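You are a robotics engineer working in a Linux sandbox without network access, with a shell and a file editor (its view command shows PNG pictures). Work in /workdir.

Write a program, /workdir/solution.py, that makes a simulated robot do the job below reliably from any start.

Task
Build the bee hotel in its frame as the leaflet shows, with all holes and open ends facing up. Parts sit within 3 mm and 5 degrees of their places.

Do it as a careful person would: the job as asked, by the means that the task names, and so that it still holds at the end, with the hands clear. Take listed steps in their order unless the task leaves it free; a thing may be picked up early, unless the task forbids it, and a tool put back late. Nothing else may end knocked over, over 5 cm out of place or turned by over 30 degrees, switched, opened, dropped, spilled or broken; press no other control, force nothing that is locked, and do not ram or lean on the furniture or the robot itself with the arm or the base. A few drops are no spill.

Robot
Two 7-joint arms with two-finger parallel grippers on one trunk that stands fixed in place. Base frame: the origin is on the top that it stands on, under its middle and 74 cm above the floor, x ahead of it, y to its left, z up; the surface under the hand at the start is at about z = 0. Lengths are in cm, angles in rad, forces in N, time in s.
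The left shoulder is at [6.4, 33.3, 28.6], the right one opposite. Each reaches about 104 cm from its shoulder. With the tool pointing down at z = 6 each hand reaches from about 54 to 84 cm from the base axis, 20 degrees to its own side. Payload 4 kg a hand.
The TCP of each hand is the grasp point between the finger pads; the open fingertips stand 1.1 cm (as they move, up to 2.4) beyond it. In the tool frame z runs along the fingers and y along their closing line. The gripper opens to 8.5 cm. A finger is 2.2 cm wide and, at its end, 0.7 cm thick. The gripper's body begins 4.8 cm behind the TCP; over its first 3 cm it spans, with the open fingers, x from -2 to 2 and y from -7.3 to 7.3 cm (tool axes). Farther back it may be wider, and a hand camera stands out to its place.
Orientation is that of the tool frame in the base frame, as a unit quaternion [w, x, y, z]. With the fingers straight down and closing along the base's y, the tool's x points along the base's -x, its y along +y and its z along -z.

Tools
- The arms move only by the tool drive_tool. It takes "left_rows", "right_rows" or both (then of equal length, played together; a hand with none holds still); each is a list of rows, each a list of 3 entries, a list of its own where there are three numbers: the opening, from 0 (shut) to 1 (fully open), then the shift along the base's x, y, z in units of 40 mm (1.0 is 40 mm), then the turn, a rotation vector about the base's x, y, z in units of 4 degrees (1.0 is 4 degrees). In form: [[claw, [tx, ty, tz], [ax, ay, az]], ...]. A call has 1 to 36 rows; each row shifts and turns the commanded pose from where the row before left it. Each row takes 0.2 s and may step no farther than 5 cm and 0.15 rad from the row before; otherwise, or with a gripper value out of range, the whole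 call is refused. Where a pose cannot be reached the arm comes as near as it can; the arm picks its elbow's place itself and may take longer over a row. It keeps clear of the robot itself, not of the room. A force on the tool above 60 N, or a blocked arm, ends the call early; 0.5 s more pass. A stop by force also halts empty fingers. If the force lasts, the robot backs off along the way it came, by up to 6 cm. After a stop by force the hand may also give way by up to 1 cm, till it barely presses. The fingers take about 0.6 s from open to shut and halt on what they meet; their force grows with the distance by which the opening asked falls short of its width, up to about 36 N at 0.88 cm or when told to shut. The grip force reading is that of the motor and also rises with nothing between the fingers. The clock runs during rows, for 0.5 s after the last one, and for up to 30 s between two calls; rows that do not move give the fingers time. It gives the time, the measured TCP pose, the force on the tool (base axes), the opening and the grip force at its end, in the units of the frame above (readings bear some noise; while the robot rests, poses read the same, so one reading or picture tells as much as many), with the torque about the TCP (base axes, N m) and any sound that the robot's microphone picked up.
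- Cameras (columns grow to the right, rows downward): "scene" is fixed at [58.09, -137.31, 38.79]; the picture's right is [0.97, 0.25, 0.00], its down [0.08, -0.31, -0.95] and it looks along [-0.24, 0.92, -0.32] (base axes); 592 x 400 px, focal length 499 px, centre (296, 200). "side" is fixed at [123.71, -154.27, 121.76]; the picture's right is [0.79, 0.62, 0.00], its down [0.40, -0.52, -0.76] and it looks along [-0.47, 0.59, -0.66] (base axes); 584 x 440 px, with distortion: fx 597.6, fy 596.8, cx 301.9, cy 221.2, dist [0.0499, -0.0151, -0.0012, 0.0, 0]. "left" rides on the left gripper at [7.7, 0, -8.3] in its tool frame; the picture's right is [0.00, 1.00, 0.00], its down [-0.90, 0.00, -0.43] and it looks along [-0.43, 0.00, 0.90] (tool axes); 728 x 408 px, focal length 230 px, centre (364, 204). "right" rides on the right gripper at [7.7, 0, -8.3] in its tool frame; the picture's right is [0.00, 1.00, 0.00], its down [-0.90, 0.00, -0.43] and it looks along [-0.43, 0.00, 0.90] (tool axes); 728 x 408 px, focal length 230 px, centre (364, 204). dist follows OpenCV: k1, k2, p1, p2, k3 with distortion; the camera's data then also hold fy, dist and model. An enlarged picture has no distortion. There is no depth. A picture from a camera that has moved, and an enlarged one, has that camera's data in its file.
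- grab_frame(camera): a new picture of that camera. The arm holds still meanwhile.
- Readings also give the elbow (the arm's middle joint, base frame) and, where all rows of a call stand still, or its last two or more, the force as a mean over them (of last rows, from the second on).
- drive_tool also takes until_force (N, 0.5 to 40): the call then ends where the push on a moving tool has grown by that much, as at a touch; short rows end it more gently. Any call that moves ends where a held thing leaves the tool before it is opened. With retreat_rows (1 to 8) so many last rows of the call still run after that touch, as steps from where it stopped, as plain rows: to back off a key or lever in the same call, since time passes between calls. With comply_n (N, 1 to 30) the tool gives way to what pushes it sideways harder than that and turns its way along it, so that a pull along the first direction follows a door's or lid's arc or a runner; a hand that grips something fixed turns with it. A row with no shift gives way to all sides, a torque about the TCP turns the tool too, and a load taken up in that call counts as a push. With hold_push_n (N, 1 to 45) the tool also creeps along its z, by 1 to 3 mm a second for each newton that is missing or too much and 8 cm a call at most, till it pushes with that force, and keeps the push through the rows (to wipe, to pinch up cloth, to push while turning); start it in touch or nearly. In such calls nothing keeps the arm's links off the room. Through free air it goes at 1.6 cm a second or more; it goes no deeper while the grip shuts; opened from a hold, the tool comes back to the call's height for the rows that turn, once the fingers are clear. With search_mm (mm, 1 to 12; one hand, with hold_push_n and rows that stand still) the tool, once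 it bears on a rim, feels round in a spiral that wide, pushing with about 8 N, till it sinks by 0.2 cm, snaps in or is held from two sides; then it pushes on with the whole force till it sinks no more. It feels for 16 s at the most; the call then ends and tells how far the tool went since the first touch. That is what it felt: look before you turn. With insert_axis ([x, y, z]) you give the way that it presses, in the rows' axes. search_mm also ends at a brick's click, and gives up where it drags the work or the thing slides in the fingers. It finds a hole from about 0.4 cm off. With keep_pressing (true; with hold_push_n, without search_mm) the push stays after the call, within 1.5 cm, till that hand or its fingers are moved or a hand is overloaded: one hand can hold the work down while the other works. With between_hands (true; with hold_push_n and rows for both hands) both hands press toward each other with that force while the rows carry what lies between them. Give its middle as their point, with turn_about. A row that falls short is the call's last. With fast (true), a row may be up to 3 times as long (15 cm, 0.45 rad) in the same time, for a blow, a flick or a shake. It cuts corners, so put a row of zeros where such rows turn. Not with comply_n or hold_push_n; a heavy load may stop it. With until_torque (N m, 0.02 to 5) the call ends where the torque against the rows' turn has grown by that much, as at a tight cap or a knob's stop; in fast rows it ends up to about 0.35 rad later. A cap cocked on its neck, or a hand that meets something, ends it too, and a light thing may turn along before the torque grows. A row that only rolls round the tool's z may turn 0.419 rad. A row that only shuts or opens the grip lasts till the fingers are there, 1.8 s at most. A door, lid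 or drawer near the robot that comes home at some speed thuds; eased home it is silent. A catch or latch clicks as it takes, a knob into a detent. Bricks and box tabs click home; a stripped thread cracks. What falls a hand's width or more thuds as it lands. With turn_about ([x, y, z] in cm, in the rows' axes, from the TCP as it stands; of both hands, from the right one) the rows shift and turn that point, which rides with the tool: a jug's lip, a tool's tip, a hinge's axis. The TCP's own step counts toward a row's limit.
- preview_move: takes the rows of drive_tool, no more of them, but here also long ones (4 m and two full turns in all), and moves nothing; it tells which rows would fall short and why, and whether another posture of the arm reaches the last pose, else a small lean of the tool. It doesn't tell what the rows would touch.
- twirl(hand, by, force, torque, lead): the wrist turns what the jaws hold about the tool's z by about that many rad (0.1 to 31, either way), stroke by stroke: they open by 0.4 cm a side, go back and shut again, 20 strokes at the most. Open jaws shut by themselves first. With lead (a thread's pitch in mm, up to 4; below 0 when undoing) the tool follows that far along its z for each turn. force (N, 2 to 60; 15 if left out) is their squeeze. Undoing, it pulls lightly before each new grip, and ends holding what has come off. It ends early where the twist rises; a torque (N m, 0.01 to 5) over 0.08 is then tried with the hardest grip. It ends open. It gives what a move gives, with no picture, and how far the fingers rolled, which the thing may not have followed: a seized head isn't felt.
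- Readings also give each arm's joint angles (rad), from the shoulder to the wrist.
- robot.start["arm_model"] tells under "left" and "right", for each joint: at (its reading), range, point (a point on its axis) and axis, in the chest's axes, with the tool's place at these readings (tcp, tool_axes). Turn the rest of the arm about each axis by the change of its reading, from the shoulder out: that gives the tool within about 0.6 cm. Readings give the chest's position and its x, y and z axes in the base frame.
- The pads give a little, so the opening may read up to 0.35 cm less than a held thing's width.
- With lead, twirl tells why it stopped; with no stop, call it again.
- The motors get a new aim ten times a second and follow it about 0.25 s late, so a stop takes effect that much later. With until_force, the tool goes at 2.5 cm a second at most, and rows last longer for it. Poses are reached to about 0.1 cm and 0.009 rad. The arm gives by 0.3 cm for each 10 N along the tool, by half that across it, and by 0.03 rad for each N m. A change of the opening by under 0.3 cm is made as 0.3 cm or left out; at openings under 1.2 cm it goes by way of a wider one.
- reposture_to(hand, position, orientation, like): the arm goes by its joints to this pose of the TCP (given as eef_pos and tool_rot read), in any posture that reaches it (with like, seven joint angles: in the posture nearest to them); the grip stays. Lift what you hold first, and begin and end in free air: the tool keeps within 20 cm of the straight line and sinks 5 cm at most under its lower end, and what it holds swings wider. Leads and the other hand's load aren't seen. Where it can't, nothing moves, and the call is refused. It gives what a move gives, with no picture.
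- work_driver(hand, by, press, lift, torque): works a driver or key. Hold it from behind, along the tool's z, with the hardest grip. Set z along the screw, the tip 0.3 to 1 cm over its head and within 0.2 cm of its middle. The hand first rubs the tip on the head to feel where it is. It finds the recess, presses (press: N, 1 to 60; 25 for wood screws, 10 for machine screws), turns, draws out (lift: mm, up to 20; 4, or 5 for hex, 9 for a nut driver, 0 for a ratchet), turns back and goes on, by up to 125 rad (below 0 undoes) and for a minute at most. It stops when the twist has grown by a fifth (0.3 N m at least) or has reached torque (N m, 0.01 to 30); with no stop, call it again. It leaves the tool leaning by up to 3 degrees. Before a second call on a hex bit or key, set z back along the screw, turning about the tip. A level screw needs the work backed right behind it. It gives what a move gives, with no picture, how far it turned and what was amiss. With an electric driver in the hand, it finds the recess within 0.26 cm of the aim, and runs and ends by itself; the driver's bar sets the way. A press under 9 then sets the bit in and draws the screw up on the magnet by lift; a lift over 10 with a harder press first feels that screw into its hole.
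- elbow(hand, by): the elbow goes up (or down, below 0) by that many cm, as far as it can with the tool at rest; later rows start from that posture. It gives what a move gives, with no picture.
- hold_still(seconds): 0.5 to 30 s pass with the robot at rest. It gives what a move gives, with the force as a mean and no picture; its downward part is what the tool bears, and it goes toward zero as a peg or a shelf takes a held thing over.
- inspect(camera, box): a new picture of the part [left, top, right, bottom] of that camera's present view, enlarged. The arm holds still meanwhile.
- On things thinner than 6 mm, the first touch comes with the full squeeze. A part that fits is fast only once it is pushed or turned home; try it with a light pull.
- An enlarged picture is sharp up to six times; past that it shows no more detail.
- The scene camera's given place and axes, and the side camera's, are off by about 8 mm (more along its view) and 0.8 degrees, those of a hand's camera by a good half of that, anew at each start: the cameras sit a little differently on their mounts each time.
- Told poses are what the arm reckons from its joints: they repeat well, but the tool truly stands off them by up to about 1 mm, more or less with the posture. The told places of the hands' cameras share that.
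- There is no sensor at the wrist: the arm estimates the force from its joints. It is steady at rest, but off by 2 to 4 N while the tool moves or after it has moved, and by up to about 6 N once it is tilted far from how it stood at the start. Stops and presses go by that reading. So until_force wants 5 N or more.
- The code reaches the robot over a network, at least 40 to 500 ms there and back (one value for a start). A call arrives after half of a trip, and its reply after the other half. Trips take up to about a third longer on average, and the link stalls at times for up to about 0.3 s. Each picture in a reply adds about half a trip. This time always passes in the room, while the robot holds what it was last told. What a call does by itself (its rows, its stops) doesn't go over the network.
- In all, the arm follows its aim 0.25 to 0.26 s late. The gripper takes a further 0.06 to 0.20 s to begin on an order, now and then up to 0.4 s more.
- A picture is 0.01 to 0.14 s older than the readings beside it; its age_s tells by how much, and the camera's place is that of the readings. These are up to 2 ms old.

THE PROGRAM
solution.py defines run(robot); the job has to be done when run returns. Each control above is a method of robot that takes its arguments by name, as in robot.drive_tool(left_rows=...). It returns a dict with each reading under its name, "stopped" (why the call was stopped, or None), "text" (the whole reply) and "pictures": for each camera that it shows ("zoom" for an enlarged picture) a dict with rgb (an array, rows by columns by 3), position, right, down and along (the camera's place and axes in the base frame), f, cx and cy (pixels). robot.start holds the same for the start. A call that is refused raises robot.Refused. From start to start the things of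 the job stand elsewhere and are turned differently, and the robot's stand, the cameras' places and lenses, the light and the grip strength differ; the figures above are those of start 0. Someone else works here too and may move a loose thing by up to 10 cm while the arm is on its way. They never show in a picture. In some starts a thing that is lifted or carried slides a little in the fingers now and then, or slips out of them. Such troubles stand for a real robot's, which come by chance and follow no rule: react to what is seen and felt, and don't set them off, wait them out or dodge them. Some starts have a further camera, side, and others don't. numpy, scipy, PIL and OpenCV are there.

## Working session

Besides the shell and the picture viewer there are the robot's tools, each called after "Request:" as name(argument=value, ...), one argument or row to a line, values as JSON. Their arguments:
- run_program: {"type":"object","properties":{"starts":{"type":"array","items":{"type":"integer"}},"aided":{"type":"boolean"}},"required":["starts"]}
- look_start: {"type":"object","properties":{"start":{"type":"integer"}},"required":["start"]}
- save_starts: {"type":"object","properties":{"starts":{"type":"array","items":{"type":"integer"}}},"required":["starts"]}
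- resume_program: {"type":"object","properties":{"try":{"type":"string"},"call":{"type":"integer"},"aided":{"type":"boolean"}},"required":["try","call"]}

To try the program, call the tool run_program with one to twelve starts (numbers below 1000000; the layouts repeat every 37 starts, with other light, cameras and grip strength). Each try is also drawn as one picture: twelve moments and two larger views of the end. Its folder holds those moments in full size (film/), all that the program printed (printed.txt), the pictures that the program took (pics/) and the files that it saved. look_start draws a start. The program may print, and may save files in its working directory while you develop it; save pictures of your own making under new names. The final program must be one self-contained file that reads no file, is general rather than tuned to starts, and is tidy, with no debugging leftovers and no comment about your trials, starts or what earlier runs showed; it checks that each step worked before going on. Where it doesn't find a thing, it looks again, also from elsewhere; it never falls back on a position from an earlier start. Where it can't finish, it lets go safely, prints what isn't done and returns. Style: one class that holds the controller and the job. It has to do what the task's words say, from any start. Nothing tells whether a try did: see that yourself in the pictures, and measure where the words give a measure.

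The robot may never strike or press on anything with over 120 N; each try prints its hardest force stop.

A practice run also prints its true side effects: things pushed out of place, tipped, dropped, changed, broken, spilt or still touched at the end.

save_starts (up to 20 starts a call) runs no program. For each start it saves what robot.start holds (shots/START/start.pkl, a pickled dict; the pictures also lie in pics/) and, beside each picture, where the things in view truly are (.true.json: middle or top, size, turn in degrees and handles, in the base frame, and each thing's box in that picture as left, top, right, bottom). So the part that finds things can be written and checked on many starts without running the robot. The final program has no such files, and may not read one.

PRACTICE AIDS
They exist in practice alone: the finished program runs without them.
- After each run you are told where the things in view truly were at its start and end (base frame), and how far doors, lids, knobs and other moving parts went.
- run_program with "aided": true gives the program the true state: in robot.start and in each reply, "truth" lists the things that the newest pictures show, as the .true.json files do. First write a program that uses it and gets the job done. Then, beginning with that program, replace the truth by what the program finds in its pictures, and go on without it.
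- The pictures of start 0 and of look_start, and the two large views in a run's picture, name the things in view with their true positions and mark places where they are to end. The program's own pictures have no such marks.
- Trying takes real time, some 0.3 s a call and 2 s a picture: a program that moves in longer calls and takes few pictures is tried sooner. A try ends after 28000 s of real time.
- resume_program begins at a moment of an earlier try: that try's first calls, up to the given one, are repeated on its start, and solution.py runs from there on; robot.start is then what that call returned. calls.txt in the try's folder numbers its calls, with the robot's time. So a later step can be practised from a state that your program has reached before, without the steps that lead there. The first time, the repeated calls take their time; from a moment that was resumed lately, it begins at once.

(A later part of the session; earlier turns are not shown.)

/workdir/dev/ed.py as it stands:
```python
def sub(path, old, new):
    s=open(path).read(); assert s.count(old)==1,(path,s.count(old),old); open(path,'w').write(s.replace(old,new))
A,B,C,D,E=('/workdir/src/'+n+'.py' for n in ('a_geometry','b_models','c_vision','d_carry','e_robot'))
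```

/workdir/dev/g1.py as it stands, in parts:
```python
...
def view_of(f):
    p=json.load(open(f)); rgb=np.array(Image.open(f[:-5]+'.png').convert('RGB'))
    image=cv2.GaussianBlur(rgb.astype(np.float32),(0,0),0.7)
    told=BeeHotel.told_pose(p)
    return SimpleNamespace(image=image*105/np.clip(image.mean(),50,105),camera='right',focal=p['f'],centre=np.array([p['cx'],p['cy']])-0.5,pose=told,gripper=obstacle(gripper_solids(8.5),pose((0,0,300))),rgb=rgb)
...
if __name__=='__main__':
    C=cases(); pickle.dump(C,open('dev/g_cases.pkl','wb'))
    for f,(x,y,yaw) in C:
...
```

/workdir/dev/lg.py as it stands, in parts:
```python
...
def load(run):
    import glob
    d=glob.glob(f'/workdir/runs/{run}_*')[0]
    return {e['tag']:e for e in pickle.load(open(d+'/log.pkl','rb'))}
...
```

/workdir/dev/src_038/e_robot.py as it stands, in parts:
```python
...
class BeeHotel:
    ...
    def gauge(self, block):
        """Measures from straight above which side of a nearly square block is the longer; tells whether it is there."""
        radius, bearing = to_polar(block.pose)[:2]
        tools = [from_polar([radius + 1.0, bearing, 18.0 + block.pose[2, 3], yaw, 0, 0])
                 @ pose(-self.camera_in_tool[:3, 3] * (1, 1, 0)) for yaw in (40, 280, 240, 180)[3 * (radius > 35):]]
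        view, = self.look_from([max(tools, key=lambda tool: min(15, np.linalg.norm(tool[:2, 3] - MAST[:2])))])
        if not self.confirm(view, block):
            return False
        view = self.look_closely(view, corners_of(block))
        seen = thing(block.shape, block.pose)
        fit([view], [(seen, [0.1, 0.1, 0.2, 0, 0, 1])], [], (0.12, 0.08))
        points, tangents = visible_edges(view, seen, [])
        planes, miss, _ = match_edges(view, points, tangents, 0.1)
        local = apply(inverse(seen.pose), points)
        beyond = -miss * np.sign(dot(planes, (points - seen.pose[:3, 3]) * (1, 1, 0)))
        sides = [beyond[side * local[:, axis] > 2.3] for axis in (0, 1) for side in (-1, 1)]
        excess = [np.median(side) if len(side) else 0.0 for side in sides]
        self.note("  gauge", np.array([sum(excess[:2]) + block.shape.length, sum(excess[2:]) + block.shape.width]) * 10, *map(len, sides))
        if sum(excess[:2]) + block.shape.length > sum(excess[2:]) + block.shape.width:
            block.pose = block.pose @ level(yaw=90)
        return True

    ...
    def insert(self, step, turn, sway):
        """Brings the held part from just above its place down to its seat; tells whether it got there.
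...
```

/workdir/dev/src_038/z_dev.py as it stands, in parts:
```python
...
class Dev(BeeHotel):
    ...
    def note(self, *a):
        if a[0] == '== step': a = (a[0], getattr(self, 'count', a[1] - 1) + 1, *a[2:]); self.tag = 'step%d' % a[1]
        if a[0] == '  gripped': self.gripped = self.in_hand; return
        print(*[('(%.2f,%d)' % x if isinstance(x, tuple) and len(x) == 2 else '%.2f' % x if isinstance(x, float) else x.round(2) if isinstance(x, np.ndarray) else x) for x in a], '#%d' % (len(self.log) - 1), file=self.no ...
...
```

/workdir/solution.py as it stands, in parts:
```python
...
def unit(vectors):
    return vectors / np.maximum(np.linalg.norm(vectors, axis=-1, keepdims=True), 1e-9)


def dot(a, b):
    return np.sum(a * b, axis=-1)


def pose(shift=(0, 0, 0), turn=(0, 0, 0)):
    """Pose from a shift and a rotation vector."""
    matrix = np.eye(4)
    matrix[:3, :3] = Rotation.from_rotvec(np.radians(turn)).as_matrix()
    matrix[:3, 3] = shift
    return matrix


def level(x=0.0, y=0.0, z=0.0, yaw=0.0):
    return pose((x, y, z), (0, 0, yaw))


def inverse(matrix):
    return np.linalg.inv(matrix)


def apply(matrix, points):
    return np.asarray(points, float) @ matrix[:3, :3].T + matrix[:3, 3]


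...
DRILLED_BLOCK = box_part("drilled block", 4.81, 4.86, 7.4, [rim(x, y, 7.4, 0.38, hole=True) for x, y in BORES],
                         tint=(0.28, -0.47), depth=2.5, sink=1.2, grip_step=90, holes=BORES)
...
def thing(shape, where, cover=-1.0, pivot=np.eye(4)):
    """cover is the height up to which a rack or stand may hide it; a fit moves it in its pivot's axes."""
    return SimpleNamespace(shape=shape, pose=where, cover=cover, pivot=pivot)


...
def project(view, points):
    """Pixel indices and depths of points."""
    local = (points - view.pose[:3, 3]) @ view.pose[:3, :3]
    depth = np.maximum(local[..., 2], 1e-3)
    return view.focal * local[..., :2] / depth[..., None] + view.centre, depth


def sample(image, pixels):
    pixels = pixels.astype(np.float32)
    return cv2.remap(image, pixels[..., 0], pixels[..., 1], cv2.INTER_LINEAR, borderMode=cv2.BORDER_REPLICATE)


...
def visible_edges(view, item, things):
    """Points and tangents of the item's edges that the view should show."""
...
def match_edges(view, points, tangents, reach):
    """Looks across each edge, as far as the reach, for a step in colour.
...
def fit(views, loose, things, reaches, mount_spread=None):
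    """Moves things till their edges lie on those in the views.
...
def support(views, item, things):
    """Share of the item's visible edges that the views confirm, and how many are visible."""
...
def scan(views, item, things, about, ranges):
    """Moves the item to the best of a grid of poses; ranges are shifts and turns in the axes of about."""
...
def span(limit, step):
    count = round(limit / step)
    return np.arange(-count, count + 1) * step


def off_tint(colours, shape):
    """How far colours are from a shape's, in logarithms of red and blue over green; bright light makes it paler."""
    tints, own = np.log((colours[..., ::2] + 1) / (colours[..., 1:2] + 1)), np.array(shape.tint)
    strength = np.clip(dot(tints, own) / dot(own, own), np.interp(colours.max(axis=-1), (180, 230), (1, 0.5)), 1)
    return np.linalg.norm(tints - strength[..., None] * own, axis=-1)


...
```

View /workdir/dev/m2.png

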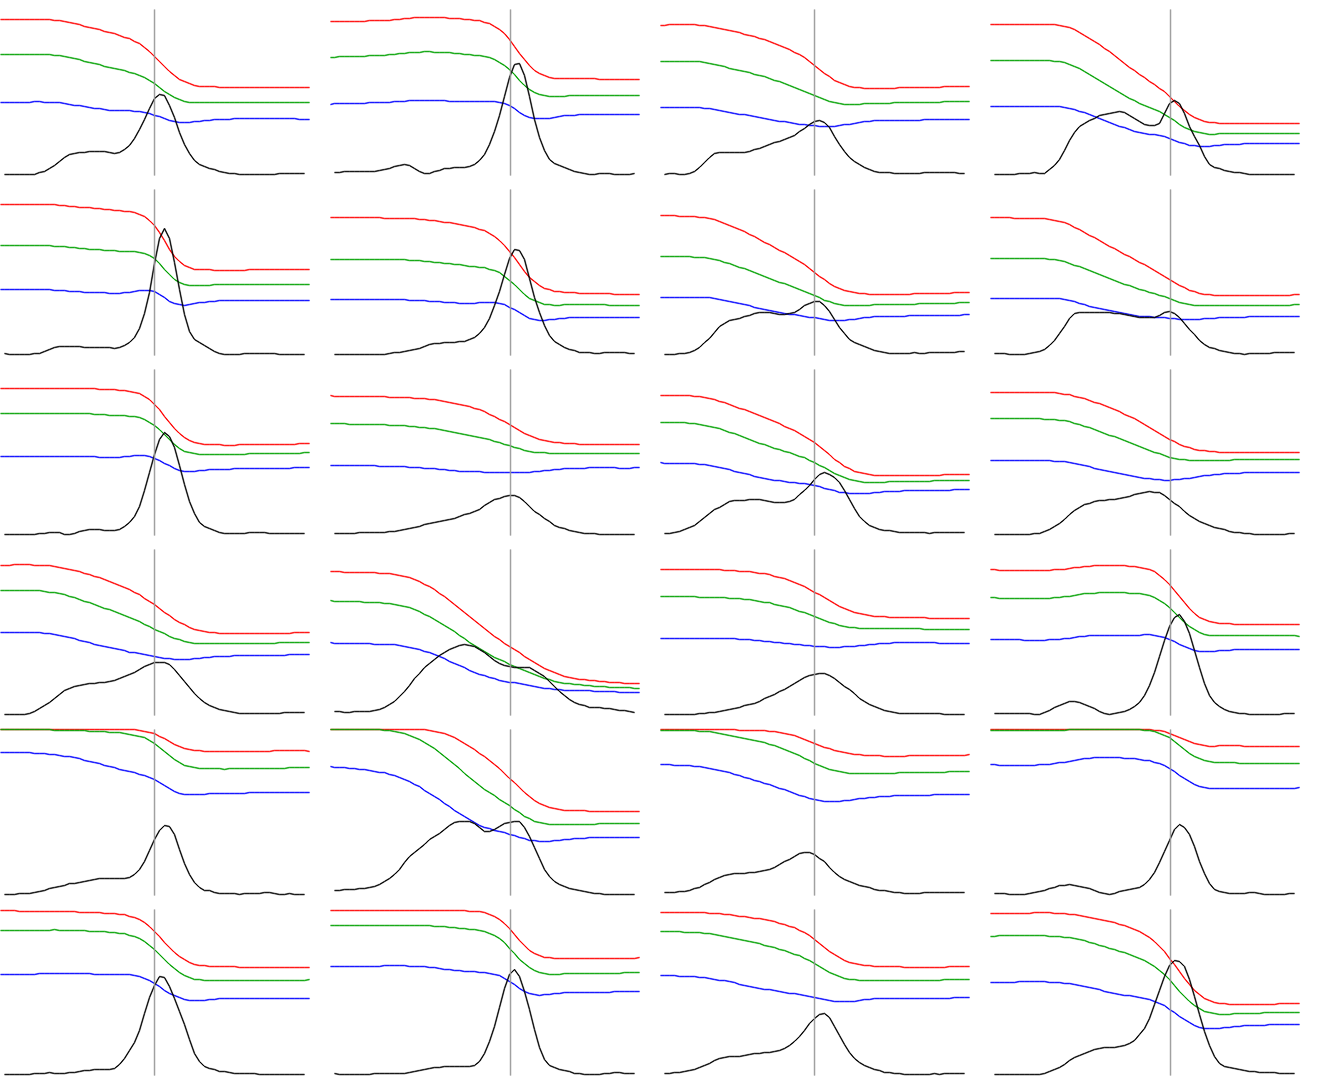

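```bash
cd /workdir && sed -n 24,27p solution.py && cat > dev/g4.py <<'E'
from g1 import *
C=pickle.load(open('dev/g_cases.pkl','rb'))
R=[]
for f,(x,y,yaw) in C:
    row=[]
    for wrong in (0,1):
        view=view_of(f)
        seen=thing(DRILLED_BLOCK,level(x,y,0,yaw+90-90*wrong))
        scan([view],seen,[],seen.pose,[span(0.9,0.05),span(0.9,0.05),span(0.8,0.2),[0],[0],[0]])
        fit([view],[(seen,[0.3,0.3,0.5,0,0,1])],[],(0.2,0.12,0.08))
        sup=support([view],seen,[])[0]
        base=view.image
        for im in (255*unit(base+1), 100*np.log((base+1)/(base[...,1:2]+1))):
            view.image=im.astype(np.float32)
            points,tangents=visible_edges(view,seen,[])
            planes,miss,_=match_edges(view,points,tangents,0.1)
            local=apply(inverse(seen.pose),points)
            beyond=-miss*np.sign(dot(planes,(points-seen.pose[:3,3])*(1,1,0)))
            sides=[beyond[side*local[:,axis]>2.3] for axis in (0,1) for side in (-1,1)]
            e=[np.median(s) if len(s) else 0 for s in sides]
            row.append((sum(e[2:])+4.86-sum(e[:2])-4.81)*(1-2*wrong))
    R.append(row)
    if min(row)<0.025: print(f,np.round(row,3),'%.2f'%sup)
R=np.array(R); print(len(R),R.mean(0).round(4),R.std(0).round(4),R.min(0).round(4))
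E
python dev/g4.py
```

```text
def unit(vectors):
    return vectors / np.maximum(np.linalg.norm(vectors, axis=-1, keepdims=True), 1e-9)


runs/030_start111/pics/203_zoom.json [ 0.039  0.058 -0.045 -0.048] 0.99
runs/030_start111/pics/237_zoom.json [ 0.04   0.027  0.001 -0.029] 0.99
runs/030_start112/pics/202_zoom.json [ 0.036  0.038 -0.046 -0.045] 0.99
runs/030_start113/pics/236_zoom.json [ 0.025  0.025 -0.02  -0.027] 1.00
runs/030_start114/pics/220_zoom.json [ 0.044  0.04   0.013 -0.014] 0.99
runs/030_start115/pics/187_zoom.json [ 0.039  0.042 -0.04  -0.047] 0.99
runs/030_start115/pics/219_zoom.json [ 0.035  0.034 -0.037 -0.064] 0.99
runs/030_start117/pics/209_zoom.json [ 0.032  0.015 -0.013 -0.017] 0.99
runs/030_start118/pics/188_zoom.json [ 0.042  0.04  -0.083 -0.083] 0.99
runs/030_start118/pics/216_zoom.json [0.038 0.036 0.019 0.008] 0.99
runs/030_start119/pics/214_zoom.json [ 0.033  0.033 -0.036 -0.036] 1.00
runs/030_start119/pics/242_zoom.json [ 0.041  0.042 -0.021 -0.024] 1.00
runs/030_start93/pics/202_zoom.json [ 0.041  0.05  -0.04  -0.071] 0.99
runs/030_start93/pics/233_zoom.json [ 0.055  0.054 -0.021 -0.029] 1.00
runs/032_start120/pics/203_zoom.json [ 0.028  0.027 -0.028 -0.031] 1.00
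runs/032_start120/pics/234_zoom.json [ 0.033  0.03  -0.005 -0.019] 0.98
runs/032_start121/pics/193_zoom.json [-0.014 -0.008 -0.054 -0.085] 0.58
runs/032_start122/pics/268_zoom.json [0.053 0.054 0.02  0.002] 0.97
runs/032_start123/pics/194_zoom.json [ 0.035  0.049 -0.01  -0.01 ] 0.99
runs/032_start123/pics/223_zoom.json [ 0.014  0.005 -0.004 -0.006] 0.97
runs/032_start124/pics/202_zoom.json [ 0.039  0.04   0.014 -0.01 ] 0.99
runs/032_start124/pics/230_zoom.json [ 0.029  0.008 -0.028 -0.068] 1.00
runs/032_start125/pics/201_zoom.json [0.042 0.042 0.018 0.015] 0.98
runs/032_start125/pics/228_zoom.json [0.032 0.031 0.019 0.01 ] 0.99
runs/032_start126/pics/193_zoom.json [0.042 0.046 0.03  0.018] 1.00
runs/032_start126/pics/222_zoom.json [0.075 0.067 0.026 0.013] 1.00
runs/032_start127/pics/182_zoom.json [ 0.037  0.038 -0.014 -0.016] 0.99
runs/032_start128/pics/186_zoom.json [0.041 0.04  0.036 0.017] 0.99
runs/032_start129/pics/208_zoom.json [ 0.036  0.045  0.002 -0.009] 0.98
runs/032_start129/pics/236_zoom.json [ 0.043  0.026  0.007 -0.005] 1.00
runs/032_start130/pics/207_zoom.json [0.035 0.032 0.003 0.013] 0.99
runs/032_start130/pics/237_zoom.json [ 0.071  0.05  -0.024 -0.042] 0.98
runs/036_start185/pics/244_zoom.json [0.024 0.031 0.011 0.004] 0.99
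runs/036_start186/pics/197_zoom.json [ 0.037  0.036 -0.027 -0.065] 0.99
runs/036_start186/pics/227_zoom.json [ 0.018  0.015  0.    -0.023] 0.98
runs/036_start187/pics/339_zoom.json [0.006 0.002 0.008 0.002] 1.00
runs/036_start188/pics/170_zoom.json [ 0.053  0.05  -0.003 -0.033] 0.98
runs/036_start189/pics/169_zoom.json [0.025 0.017 0.019 0.016] 0.96
runs/036_start190/pics/184_zoom.json [ 0.033  0.016 -0.007 -0.007] 0.99
runs/036_start191/pics/204_zoom.json [ 0.044  0.031 -0.034 -0.048] 0.99
runs/036_start192/pics/181_zoom.json [ 0.034  0.038  0.017 -0.026] 0.99
runs/036_start192/pics/216_zoom.json [ 0.037  0.04   0.014 -0.009] 1.00
runs/036_start193/pics/241_zoom.json [ 0.023  0.018 -0.028 -0.032] 0.99
runs/036_start193/pics/272_zoom.json [ 0.036  0.036 -0.018 -0.028] 1.00
runs/036_start194/pics/170_zoom.json [0.098 0.103 0.006 0.024] 0.66
runs/036_start194/pics/202_zoom.json [0.04  0.052 0.005 0.004] 0.99
runs/045_start195/pics/187_zoom.json [0.047 0.042 0.033 0.018] 0.98
runs/045_start197/pics/197_zoom.json [ 0.042  0.076 -0.027 -0.053] 1.00
runs/045_start198/pics/194_zoom.json [ 0.045  0.044  0.008 -0.006] 0.99
runs/045_start199/pics/199_zoom.json [0.038 0.037 0.015 0.009] 0.99
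runs/045_start199/pics/227_zoom.json [0.037 0.04  0.015 0.009] 0.99
runs/045_start200/pics/207_zoom.json [ 0.067  0.065 -0.028 -0.026] 0.99
runs/045_start200/pics/235_zoom.json [ 0.052  0.063 -0.021 -0.018] 0.97
runs/045_start201/pics/210_zoom.json [ 0.042  0.039 -0.028 -0.025] 0.99
runs/045_start201/pics/255_zoom.json [0.059 0.065 0.013 0.005] 0.99
runs/045_start202/pics/200_zoom.json [ 0.044  0.068 -0.019 -0.063] 0.99
runs/045_start202/pics/246_zoom.json [ 0.034  0.052 -0.041 -0.052] 1.00
runs/045_start203/pics/192_zoom.json [ 0.035  0.037 -0.036 -0.092] 0.99
runs/045_start203/pics/220_zoom.json [ 0.053  0.062 -0.017 -0.058] 0.99
runs/045_start204/pics/195_zoom.json [ 0.044  0.045 -0.066 -0.065] 0.99
runs/045_start204/pics/225_zoom.json [ 0.064  0.062  0.019 -0.025] 0.99
runs/046_start20/pics/178_zoom.json [ 0.043  0.043  0.022 -0.035] 1.00
runs/046_start20/pics/214_zoom.json [ 0.044  0.045 -0.031 -0.042] 0.99
runs/046_start21/pics/180_zoom.json [0.041 0.045 0.01  0.013] 1.00
runs/046_start21/pics/209_zoom.json [0.039 0.032 0.023 0.015] 0.96
runs/046_start22/pics/266_zoom.json [ 0.028  0.029 -0.032 -0.042] 1.00
runs/046_start23/pics/185_zoom.json [ 0.052  0.055 -0.005 -0.011] 0.99
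runs/046_start23/pics/217_zoom.json [0.041 0.03  0.017 0.006] 0.97
runs/046_start24/pics/206_zoom.json [ 0.044  0.044 -0.099 -0.1  ] 0.99
runs/046_start24/pics/234_zoom.json [ 0.004 -0.014 -0.02  -0.023] 0.98
runs/046_start26/pics/200_zoom.json [ 0.047  0.038  0.027 -0.008] 0.99
runs/046_start26/pics/233_zoom.json [ 0.025  0.034 -0.018 -0.019] 0.99
runs/050_start32/pics/183_zoom.json [ 0.108  0.103  0.029 -0.002] 0.71
runs/050_start33/pics/240_zoom.json [ 0.046  0.05  -0.036 -0.086] 0.99
runs/050_start33/pics/271_zoom.json [ 0.07   0.057 -0.019 -0.047] 0.99
runs/050_start34/pics/219_zoom.json [ 0.052  0.052 -0.015 -0.028] 0.98
runs/050_start35/pics/196_zoom.json [ 0.047  0.047 -0.112 -0.116] 0.99
runs/050_start36/pics/168_zoom.json [ 0.036  0.032 -0.008 -0.014] 0.99
runs/050_start36/pics/203_zoom.json [ 0.042  0.051 -0.004 -0.018] 0.98
runs/050_start57/pics/190_zoom.json [ 0.065  0.061  0.023 -0.017] 0.99
runs/050_start57/pics/231_zoom.json [ 0.038  0.037  0.016 -0.003] 0.97
runs/050_start58/pics/171_zoom.json [0.046 0.045 0.016 0.007] 0.99
runs/050_start58/pics/200_zoom.json [ 0.039  0.045 -0.014 -0.019] 0.99
runs/050_start59/pics/219_zoom.json [ 0.037  0.045 -0.057 -0.083] 0.99
runs/050_start60/pics/274_zoom.json [0.042 0.052 0.023 0.026] 0.99
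runs/050_start61/pics/229_zoom.json [ 0.018  0.014 -0.033 -0.034] 1.00
runs/050_start62/pics/172_zoom.json [ 0.03   0.032 -0.03  -0.033] 1.00
runs/050_start62/pics/228_zoom.json [ 0.03   0.04  -0.055 -0.068] 0.98
runs/050_start63/pics/201_zoom.json [ 0.02   0.012 -0.004 -0.015] 1.00
runs/050_start63/pics/236_zoom.json [ 0.018  0.015 -0.022 -0.028] 0.96
93 [ 0.0404  0.0403 -0.0095 -0.023 ] [0.0166 0.0187 0.0295 0.0318] [-0.0144 -0.0145 -0.1123 -0.1159]
```

```bash
cd /workdir && sed -n 1,22p solution.py && cat > dev/g5.py <<'E'
from g1 import *
from scipy.ndimage import gaussian_filter1d
C=pickle.load(open('dev/g_cases.pkl','rb'))
def half_width(view, where, height, sig, mode):
    out=np.arange(2.25,2.62,0.004)
    P=np.array([[(o,a,height-0.1) for o in out] for a in np.linspace(-2,2,81)])
    prof=sample(view.image,project(view,apply(where,P))[0]).mean(0)
    if mode==0:
        slope=np.linalg.norm(np.gradient(prof,axis=0),axis=1)
    else:
        slope=np.abs(np.gradient(prof@(0.3,0.59,0.11)))
    fall=-gaussian_filter1d(slope,sig,order=1)
    return out[fall.argmax()]
R=[]
for f,(x,y,yaw) in C:
    row=[]
    for wrong in (0,1):
        view=view_of(f)
        seen=thing(DRILLED_BLOCK,level(x,y,0,yaw+90-90*wrong))
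        scan([view],seen,[],seen.pose,[span(0.9,0.05),span(0.9,0.05),span(0.8,0.2),[0],[0],[0]])
        fit([view],[(seen,[0.3,0.3,0.5,0,0,1])],[],(0.2,0.12,0.08))
        sup=support([view],seen,[])[0]
        for sig,mode in ((2,0),(4,0),(2,1),(4,1)):
            h=[half_width(view,seen.pose@level(yaw=90*k),7.4,sig,mode) for k in range(4)]
            row.append((h[1]+h[3]-h[0]-h[2])*(1-2*wrong))
    if sup>0.9: R.append(row)
    if min(row)<0.02 or sup<0.9: print(f,np.round(row,3),'%.2f'%sup)
R=np.array(R); print(len(R),R.mean(0).round(4),R.std(0).round(4),R.min(0).round(4),R.max(0).round(4),sep='\n')
E
python dev/g5.py
```

```text
"""Builds the bee hotel in its frame with the right arm and its hand camera.

Lengths are in cm, angles in degrees, and poses are 4 x 4 matrices in the base frame.
Every thing is known by an edge model that is fitted to the hand camera's pictures.
"""
from contextlib import suppress
from functools import lru_cache
from itertools import islice, product
from operator import itemgetter
from types import SimpleNamespace

import cv2
import numpy as np
from scipy.ndimage import grey_closing
from scipy.sparse import coo_matrix
from scipy.sparse.csgraph import dijkstra
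from scipy.spatial.transform import Rotation

UP = np.array([0.0, 0.0, 1.0])


# ---------------------------------------------------------------- poses
runs/032_start121/pics/193_zoom.json [-0.084  0.168  0.168  0.172 -0.164 -0.072 -0.164 -0.068] 0.58
runs/036_start187/pics/339_zoom.json [0.012 0.02  0.012 0.016 0.016 0.016 0.012 0.012] 1.00
runs/036_start194/pics/170_zoom.json [0.088 0.168 0.088 0.172 0.092 0.172 0.092 0.172] 0.66
runs/050_start32/pics/183_zoom.json [ 0.084  0.084  0.088  0.084  0.064  0.056  0.064 -0.012] 0.71
90
[0.0403 0.0403 0.0398 0.04   0.0406 0.0401 0.04   0.04  ]
[0.0064 0.0058 0.0065 0.0062 0.0065 0.0065 0.0069 0.0066]
[0.012 0.02  0.012 0.016 0.016 0.016 0.012 0.012]
[0.064 0.06  0.06  0.06  0.064 0.064 0.064 0.06 ]
```

```bash
cd /workdir && cp solution.py dev/final_B.py && cp -r src dev/src_050 && cd dev && cat > g6.py <<'E'
from ed import *
sub(A,"from scipy.ndimage import grey_closing","from scipy.ndimage import gaussian_filter1d, grey_closing")
sub(C,'''def off_tint(colours, shape):''','''def outline_along(view, axes, near):
    """How far out along the x of the axes a rounded edge ends: there the colour stops changing."""
    outward = near + span(0.18, 0.004)
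    points = np.dstack(np.broadcast_arrays(outward, span(0.8 * near, 0.05)[:, None], 0.0))
    profile = sample(view.image, project(view, apply(axes, points))[0]).mean(axis=0)
    slope = np.linalg.norm(np.gradient(profile, axis=0), axis=1)
    return outward[gaussian_filter1d(slope, 4, order=1).argmin()]


def off_tint(colours, shape):''')
sub(E,'''        points, tangents = visible_edges(view, seen, [])
        planes, miss, _ = match_edges(view, points, tangents, 0.1)
        local = apply(inverse(seen.pose), points)
        beyond = -miss * np.sign(dot(planes, (points - seen.pose[:3, 3]) * (1, 1, 0)))
        sides = [beyond[side * local[:, axis] > 2.3] for axis in (0, 1) for side in (-1, 1)]
        excess = [np.median(side) if len(side) else 0.0 for side in sides]
''','''        front, left, back, right = (
            outline_along(view, seen.pose @ level(z=block.shape.height - 0.1, yaw=yaw), block.shape.width / 2)
            for yaw in range(0, 360, 90))
''')
E
python g6.py; grep -n -A22 "def gauge" ../src/e_robot.py; cat build.sh; cat ../src/z_dev.py
```

```text
555:    def gauge(self, block):
556-        """Measures from straight above which side of a nearly square block is the longer; tells whether it is there."""
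557-        radius, bearing = to_polar(block.pose)[:2]
558-        tools = [from_polar([radius + 1.0, bearing, 18.0 + block.pose[2, 3], yaw, 0, 0])
559-                 @ pose(-self.camera_in_tool[:3, 3] * (1, 1, 0)) for yaw in (40, 280, 240, 180)[3 * (radius > 35):]]
560-        view, = self.look_from([max(tools, key=lambda tool: min(15, np.linalg.norm(tool[:2, 3] - MAST[:2])))])
561-        if not self.confirm(view, block):
562-            return False
563-        view = self.look_closely(view, corners_of(block))
564-        seen = thing(block.shape, block.pose)
565-        fit([view], [(seen, [0.1, 0.1, 0.2, 0, 0, 1])], [], (0.12, 0.08))
566-        front, left, back, right = (
567-            outline_along(view, seen.pose @ level(z=block.shape.height - 0.1, yaw=yaw), block.shape.width / 2)
568-            for yaw in range(0, 360, 90))
569-        self.note("  gauge", np.array([sum(excess[:2]) + block.shape.length, sum(excess[2:]) + block.shape.width]) * 10, *map(len, sides))
570-        if sum(excess[:2]) + block.shape.length > sum(excess[2:]) + block.shape.width:
571-            block.pose = block.pose @ level(yaw=90)
572-        return True
573-
574-    def take(self, part, grip):
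575-        """Closes the fingers on a loose part; tells whether they hold it."""
576-        gap = gap_for(part.shape, grip)
577-        self.gap = min(FULL_GAP, gap + 4.0)
cd /workdir; cat src/[a-z]_*.py > solution.py


import pickle, time
np.set_printoptions(precision=3, suppress=True, linewidth=200)
class Dev(BeeHotel):
    def __init__(self, robot):
        self.log = []; self.trace = []; self.notes = open('notes.txt', 'w'); self.tag = 'survey'
        super().__init__(robot)
    def view_of(self, picture, camera):
        v = super().view_of(picture, camera)
        if not hasattr(self, 'steps'): return v
        ok, jpg = cv2.imencode('.png', picture['rgb'])
        self.log.append(dict(tag=self.tag, pic={k: w for k, w in picture.items() if k != 'rgb'}, png=jpg, gap=self.reply['right_finger_gap'], mount=self.mounts[camera].copy(), camera=camera, tool=self.measured(), cit=self.camera_in_tool,
                             frame=None if self.frame is None else self.frame.pose.copy(), loose=[(t.shape.name, t.pose.copy()) for t in self.loose], built=[(t.shape.name, t.pose.copy()) for t in self.built], held=self.held and (self.held.shape.name, self.in_hand.copy())))
        return v
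    def drive(self, path, **options):
        try: ok = super().drive(path, **options)
        except InterruptedError:
            self.note('  lost in path of', len(path), 'foot', self.missed[-1].pose[:3, 3]); raise
        r = self.reply
        s, t = difference(path[-1], self.measured())
        self.trace.append((self.tag, len(path), options, r['t'], r['right_eef_pos'], s, t, r['right_force'], r['right_finger_gap'], r['right_joint angles'], r['stopped']))
        if r['stopped'] and not options: self.note('STOP', r['stopped'])
        return ok
    def save(self):
        pickle.dump(self.log, open('log.pkl', 'wb')); pickle.dump(self.trace, open('trace.pkl', 'wb')); self.notes.close()
    def note(self, *a):
        if a[0] == '== step': a = (a[0], getattr(self, 'count', a[1] - 1) + 1, *a[2:]); self.tag = 'step%d' % a[1]
        if a[0] == '  gripped': self.gripped = self.in_hand; return
        print(*[('(%.2f,%d)' % x if isinstance(x, tuple) and len(x) == 2 else '%.2f' % x if isinstance(x, float) else x.round(2) if isinstance(x, np.ndarray) else x) for x in a], '#%d' % (len(self.log) - 1), file=self.notes)
def run(robot):
    h = Dev(robot)
    try: h.build()
    finally: h.save()
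```

```bash
cd /workdir/dev && cat > g7.py <<'E'
from ed import *
sub(E,'''        self.note("  gauge", np.array([sum(excess[:2]) + block.shape.length, sum(excess[2:]) + block.shape.width]) * 10, *map(len, sides))
        if sum(excess[:2]) + block.shape.length > sum(excess[2:]) + block.shape.width:
''','''        self.note("  gauge", np.array([front + back, left + right]) * 10, (inverse(seen.pose) @ view.pose)[:3, 3], support([view], seen, []))
        if front + back > left + right:
''')
E
python g7.py; sh build.sh; cd ..; python - <<'E'
import sys; sys.path.insert(0,'dev')
from g1 import *
C=pickle.load(open('dev/g_cases.pkl','rb'))
R=[]
for f,(x,y,yaw) in C:
    row=[]
    for wrong in (0,1):
        view=view_of(f)
        seen=thing(DRILLED_BLOCK,level(x,y,0,yaw+90-90*wrong))
        scan([view],seen,[],seen.pose,[span(0.9,0.05),span(0.9,0.05),span(0.8,0.2),[0],[0],[0]])
        fit([view],[(seen,[0.3,0.3,0.5,0,0,1])],[],(0.2,0.12,0.08))
        sup=support([view],seen,[])[0]
        if sup<0.9:
            scan([view],seen,[],seen.pose,[span(1.9,0.07),span(1.9,0.07),span(0.8,0.4),[0],[0],span(3,1)])
            fit([view],[(seen,[0.3,0.3,0.5,0,0,1])],[],(0.2,0.12,0.08))
            print(f,sup,support([view],seen,[])[0],seen.pose[:3,3],x,y)
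        h=[outline_along(view,seen.pose@level(z=7.3,yaw=90*k),2.43) for k in range(4)]
        row.append((h[1]+h[3]-h[0]-h[2])*(1-2*wrong))
    R.append(row)
    if min(row)<0.02: print(f,row)
R=np.array(R); print(len(R),R.mean(0),R.std(0),R.min(0))
E
```

```text
Traceback (most recent call last):
  File "<stdin>", line 14, in <module>
  File "/workdir/solution.py", line 661, in scan
    scores += dot(sample(field, project(view, moved)[0]), doubled(along)).mean(axis=1)
                  ~~~~~~^^^^^^^^^^^^^^^^^^^^^^^^^^^^^^^^
  File "/workdir/solution.py", line 493, in sample
    return cv2.remap(image, pixels[..., 0], pixels[..., 1], cv2.INTER_LINEAR, borderMode=cv2.BORDER_REPLICATE)
           ~~~~~~~~~^^^^^^^^^^^^^^^^^^^^^^^^^^^^^^^^^^^^^^^^^^^^^^^^^^^^^^^^^^^^^^^^^^^^^^^^^^^^^^^^^^^^^^^^^^
cv2.error: OpenCV(4.12.0) /io/opencv/modules/imgproc/src/imgwarp.cpp:1713: error: (-215:Assertion failed) dst.cols < SHRT_MAX && dst.rows < SHRT_MAX && src.cols < SHRT_MAX && src.rows < SHRT_MAX in function 'remap'
```

Request:
run_program(
  starts=[57,62],
  aided=false,
)

```text
start 57: the program ran to its end; ended at 1486 s after 638 calls; force stops 0; side effects: none; picture: runs/051_start57/film.png
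truly, at the start (base frame, cm): grooved shelf board middle [36.5, -79.0, 3.6], turned 90.0 degrees; plain shelf board middle [31.5, -79.0, 3.6], turned 90.0 degrees; divider board middle [41.5, -83.7, 3.6], turned 90.0 degrees; drilled block middle [15.6, -17.0, 3.7], turned -154.0 degrees; roof board middle [26.5, -79.0, 5.0], turned 90.0 degrees; divider board middle [41.5, -74.3, 3.6], turned 90.0 degrees; drilled block middle [27.7, -3.2, 3.7], turned 161.0 degrees; roof board middle [21.5, -79.0, 5.0], turned 90.0 degrees; lacewing block middle [40.5, -23.3, 3.7], turned 144.0 degrees; cane plate middle [49.2, -82.7, 1.7], turned 88.0 degrees; thick bamboo cane middle [13.7, -35.2, 4.5], turned 106.0 degrees; thin bamboo cane middle [24.0, -29.5, 4.5], turned 90.0 degrees; thin bamboo cane middle [30.0, -23.7, 4.5], turned 90.0 degrees; thick bamboo cane middle [41.7, -14.7, 4.5], turned 48.0 degrees; thick bamboo cane middle [49.2, -30.6, 4.5], turned -111.0 degrees; thin bamboo cane middle [24.0, -17.9, 4.5], turned 90.0 degrees
truly, at the end (base frame, cm): grooved shelf board middle [41.3, -48.9, 4.2], turned 90.0 degrees; plain shelf board middle [32.7, -48.7, 4.2], turned 90.0 degrees; divider board middle [44.3, -46.0, 4.2], turned -180.0 degrees; drilled block middle [44.3, -42.9, 4.9], turned 90.0 degrees; roof board middle [27.9, -55.2, 5.6], turned 125.0 degrees; divider board middle [44.2, -51.8, 4.2], turned -180.0 degrees; drilled block middle [44.2, -54.7, 4.9], turned 90.0 degrees; roof board middle [27.9, -42.4, 5.6], turned -125.0 degrees; lacewing block middle [44.3, -48.8, 4.9], turned 91.0 degrees; cane plate middle [37.0, -48.9, 7.3], turned 90.0 degrees; thick bamboo cane middle [38.8, -55.1, 5.7], turned 150.0 degrees; thin bamboo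 cane middle [38.9, -42.6, 5.7], turned -15.0 degrees; thin bamboo cane middle [35.2, -46.1, 5.7], turned -14.0 degrees; thick bamboo cane middle [38.9, -46.1, 5.7], turned -73.0 degrees; thick bamboo cane middle [35.1, -51.7, 5.7], turned 173.0 degrees; thin bamboo cane middle [38.8, -51.7, 5.7], turned -45.0 degrees
The bee hotel is built.

start 62: the program ran to its end; ended at 1171 s after 618 calls; force stops 0; side effects: none; picture: runs/051_start62/film.png
truly, at the start (base frame, cm): grooved shelf board middle [31.5, -79.0, 3.6], turned 90.0 degrees; plain shelf board middle [26.5, -79.0, 3.6], turned 90.0 degrees; divider board middle [36.5, -83.7, 3.6], turned 90.0 degrees; drilled block middle [43.7, -1.4, 3.7], turned 175.0 degrees; roof board middle [21.5, -79.0, 5.0], turned 90.0 degrees; divider board middle [36.5, -74.3, 3.6], turned 90.0 degrees; drilled block middle [3.9, -16.7, 3.7], turned 172.0 degrees; roof board middle [16.5, -79.0, 5.0], turned 90.0 degrees; lacewing block middle [47.8, -29.5, 3.7], turned 130.0 degrees; cane plate middle [45.7, -81.5, 1.7], turned -98.0 degrees; thick bamboo cane middle [13.3, -38.0, 4.5], turned 165.0 degrees; thin bamboo cane middle [19.0, -29.5, 4.5], turned 90.0 degrees; thin bamboo cane middle [25.0, -23.7, 4.5], turned 90.0 degrees; thick bamboo cane middle [46.3, -19.9, 4.5], turned 15.0 degrees; thick bamboo cane middle [30.8, -30.1, 4.5], turned 64.0 degrees; thin bamboo cane middle [19.0, -17.9, 4.5], turned 90.0 degrees
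truly, at the end (base frame, cm): grooved shelf board middle [36.3, -49.0, 4.2], turned 90.0 degrees; plain shelf board middle [27.7, -48.9, 4.2], turned 90.0 degrees; divider board middle [39.2, -46.1, 4.2], turned 180.0 degrees; drilled block middle [39.2, -55.0, 4.9], turned 90.0 degrees; roof board middle [22.9, -55.4, 5.6], turned 125.0 degrees; divider board middle [39.2, -52.0, 4.2], turned -180.0 degrees; drilled block middle [39.3, -43.1, 4.9], turned -90.0 degrees; roof board middle [23.0, -42.6, 5.6], turned 55.0 degrees; lacewing block middle [39.3, -48.9, 4.9], turned 90.0 degrees; cane plate middle [31.9, -49.0, 7.3], turned -90.0 degrees; thick bamboo cane middle [30.1, -42.8, 5.7], turned 150.0 degrees; thin bamboo cane middle [33.8, -42.7, 5.7], turned -15.0 degrees; thin bamboo cane middle [33.8, -51.8, 5.7], turned -31.0 degrees; thick bamboo cane middle [33.8, -46.2, 5.7], turned -89.0 degrees; thick bamboo cane middle [30.1, -51.9, 5.7], turned -11.0 degrees; thin bamboo cane middle [30.0, -55.4, 5.7], turned -1.0 degrees
The bee hotel is built.
```

```bash
cd /workdir && grep -h gauge runs/051_*/notes.txt; python - <<'E'
import glob, json, numpy as np
T={int(l.split()[0]):float(l.split()[1]) for l in open('runs/050_start62/calls.txt')}
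out=[]
for f in sorted(glob.glob('runs/050_start62/pics/*_right.json')):
    p=json.load(open(f)); n=int(f.split('/')[-1][:3])
    R=np.c_[p['right'],p['down'],p['along']]
    z=R@np.array([0,-0.43,0.9]); x=R@np.array([0,-0.9,-0.43])
    tcp=np.array(p['position'])-7.7*x+8.3*z
    out.append('%d:(%.0f,%.0f,%.0f)'%(n,*tcp))
print(' '.join(out))
print(max(T))
E
sort -k4 runs/050_start62/calls.txt | awk '{print $4}' | uniq -c; grep -n reposture runs/050_start62/calls.txt runs/051_start62/calls.txt
```

```text
  gauge [49.36 48.88] [-1.01 -1.5  26.37] (0.99,142) #72
  gauge [49.28 48.88] [ 0.07  0.24 26.37] (0.96,142) #89
  gauge [48.8  49.16] [ 0.37 -1.4  27.23] (1.00,142) #66
  gauge [48.8  49.16] [ 1.63  0.78 27.26] (0.99,142) #79
0:(6,-68,35) 7:(21,-67,27) 10:(31,-60,27) 12:(39,-51,27) 14:(43,-39,27) 17:(43,-27,27) 19:(38,-15,27) 21:(31,-5,27) 24:(21,1,27) 27:(28,-50,21) 29:(32,-54,21) 32:(36,-49,21) 34:(32,-45,21) 39:(32,-79,14) 42:(32,-79,6) 47:(32,-69,14) 51:(36,-49,14) 54:(36,-49,13) 59:(36,-49,12) 66:(36,-49,14) 69:(27,-79,14) 72:(27,-79,7) 76:(27,-79,9) 80:(27,-72,12) 83:(26,-69,15) 87:(28,-49,15) 90:(28,-49,14) 98:(28,-49,13) 105:(28,-49,14) 107:(37,-74,14) 111:(37,-74,6) 115:(39,-62,10) 118:(39,-61,14) 121:(39,-52,14) 125:(39,-52,13) 128:(39,-52,12) 135:(39,-52,14) 137:(37,-84,14) 140:(37,-84,6) 146:(39,-62,10) 149:(39,-61,14) 153:(39,-46,14) 156:(39,-46,13) 162:(39,-46,12) 169:(39,-46,14) 171:(39,-6,18) 174:(44,-1,13) 177:(39,-12,20) 179:(56,2,20) 181:(49,10,20) 183:(32,-5,20) 186:(35,-6,20) 188:(50,11,20) 190:(42,17,20) 192:(28,0,20) 195:(34,0,18) 198:(39,6,13) 201:(39,6,7) 206:(39,-35,16) 210:(39,-55,16) 213:(39,-55,15) 219:(39,-55,13) 224:(39,-55,14) 227:(11,-13,18) 232:(3,-17,13) 236:(3,-17,7) 239:(11,-13,11) 245:(39,-36,16) 249:(39,-44,16) 252:(39,-44,15)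 257:(39,-44,14) 262:(39,-44,14) 264:(48,-29,13) 267:(48,-30,7) 271:(39,-35,15) 274:(39,-49,17) 277:(39,-49,14) 282:(39,-49,13) 287:(39,-49,14) 290:(46,-82,14) 293:(46,-81,4) 296:(44,-72,8) 299:(35,-69,12) 303:(32,-49,12) 306:(32,-49,11) 309:(32,-49,10) 315:(32,-49,14) 317:(31,-30,13) 320:(31,-30,9) 324:(30,-37,17) 327:(30,-46,19) 330:(30,-52,19) 333:(30,-52,16) 337:(30,-52,14) 345:(30,-52,14) 347:(46,-20,13) 350:(46,-20,9) 355:(34,-37,17) 358:(34,-46,17) 361:(34,-46,16) 374:(34,-46,15) 381:(34,-46,14) 384:(14,-38,14) 387:(14,-38,9) 390:(19,-43,15) 393:(24,-45,18) 396:(31,-43,18) 399:(30,-43,16) 413:(31,-43,15) 420:(30,-43,14) 425:(3,-45,14) 428:(3,-45,9) 431:(3,-45,18) 436:(35,-61,18) 439:(35,-55,18) 442:(34,-55,16) 445:(34,-55,15) 452:(34,-55,14) 455:(25,-12,14) 458:(25,-12,9) 461:(25,-12,13) 465:(30,-37,17) 468:(30,-39,20) 471:(30,-46,20) 475:(30,-46,16) 481:(30,-46,14) 488:(30,-46,14) 490:(25,-23,14) 493:(25,-23,9) 496:(25,-23,13) 501:(34,-37,17) 504:(34,-42,20) 507:(34,-52,20) 510:(34,-52,16) 515:(34,-52,15) 522:(34,-52,14) 524:(19,-18,14) 527:(19,-18,9) 531:(19,-18,13) 535:(30,-37,17) 538:(29,-55,20) 541:(30,-56,20) 544:(30,-55,16) 553:(30,-55,15) 561:(30,-55,14) 563:(19,-29,14) 566:(19,-29,9) 569:(19,-29,13) 573:(34,-38,18) 576:(34,-43,20) 579:(34,-43,20) 582:(34,-43,16) 587:(34,-43,15) 595:(34,-43,14) 597:(33,-20,13) 600:(33,-20,8) 603:(32,-33,12) 606:(31,-34,14) 609:(30,-35,17) 612:(24,-49,17) 615:(24,-49,11) 619:(24,-49,10) 625:(24,-49,13) 628:(21,-79,14) 631:(21,-79,9) 634:(22,-65,13) 637:(23,-58,14) 640:(23,-56,13) 648:(23,-56,12) 654:(23,-56,14) 656:(16,-80,14) 659:(17,-79,9) 662:(17,-80,14) 665:(17,-80,9) 669:(15,-56,20) 672:(22,-41,19) 675:(22,-43,13) 682:(23,-44,12) 685:(23,-43,13) 688:(23,-43,13) 694:(23,-43,12) 700:(23,-43,14) 702:(27,-49,21) 704:(31,-53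,21) 706:(35,-49,21) 709:(31,-45,21)
656
    367 drive_tool
    185 grab_frame
    102 inspect
      2 reposture_to
runs/050_start62/calls.txt:197:197 400.8 s reposture_to
runs/050_start62/calls.txt:379:379 745.7 s reposture_to
runs/051_start62/calls.txt:179:179 328.6 s reposture_to
runs/051_start62/calls.txt:584:584 1096.8 s reposture_to
```

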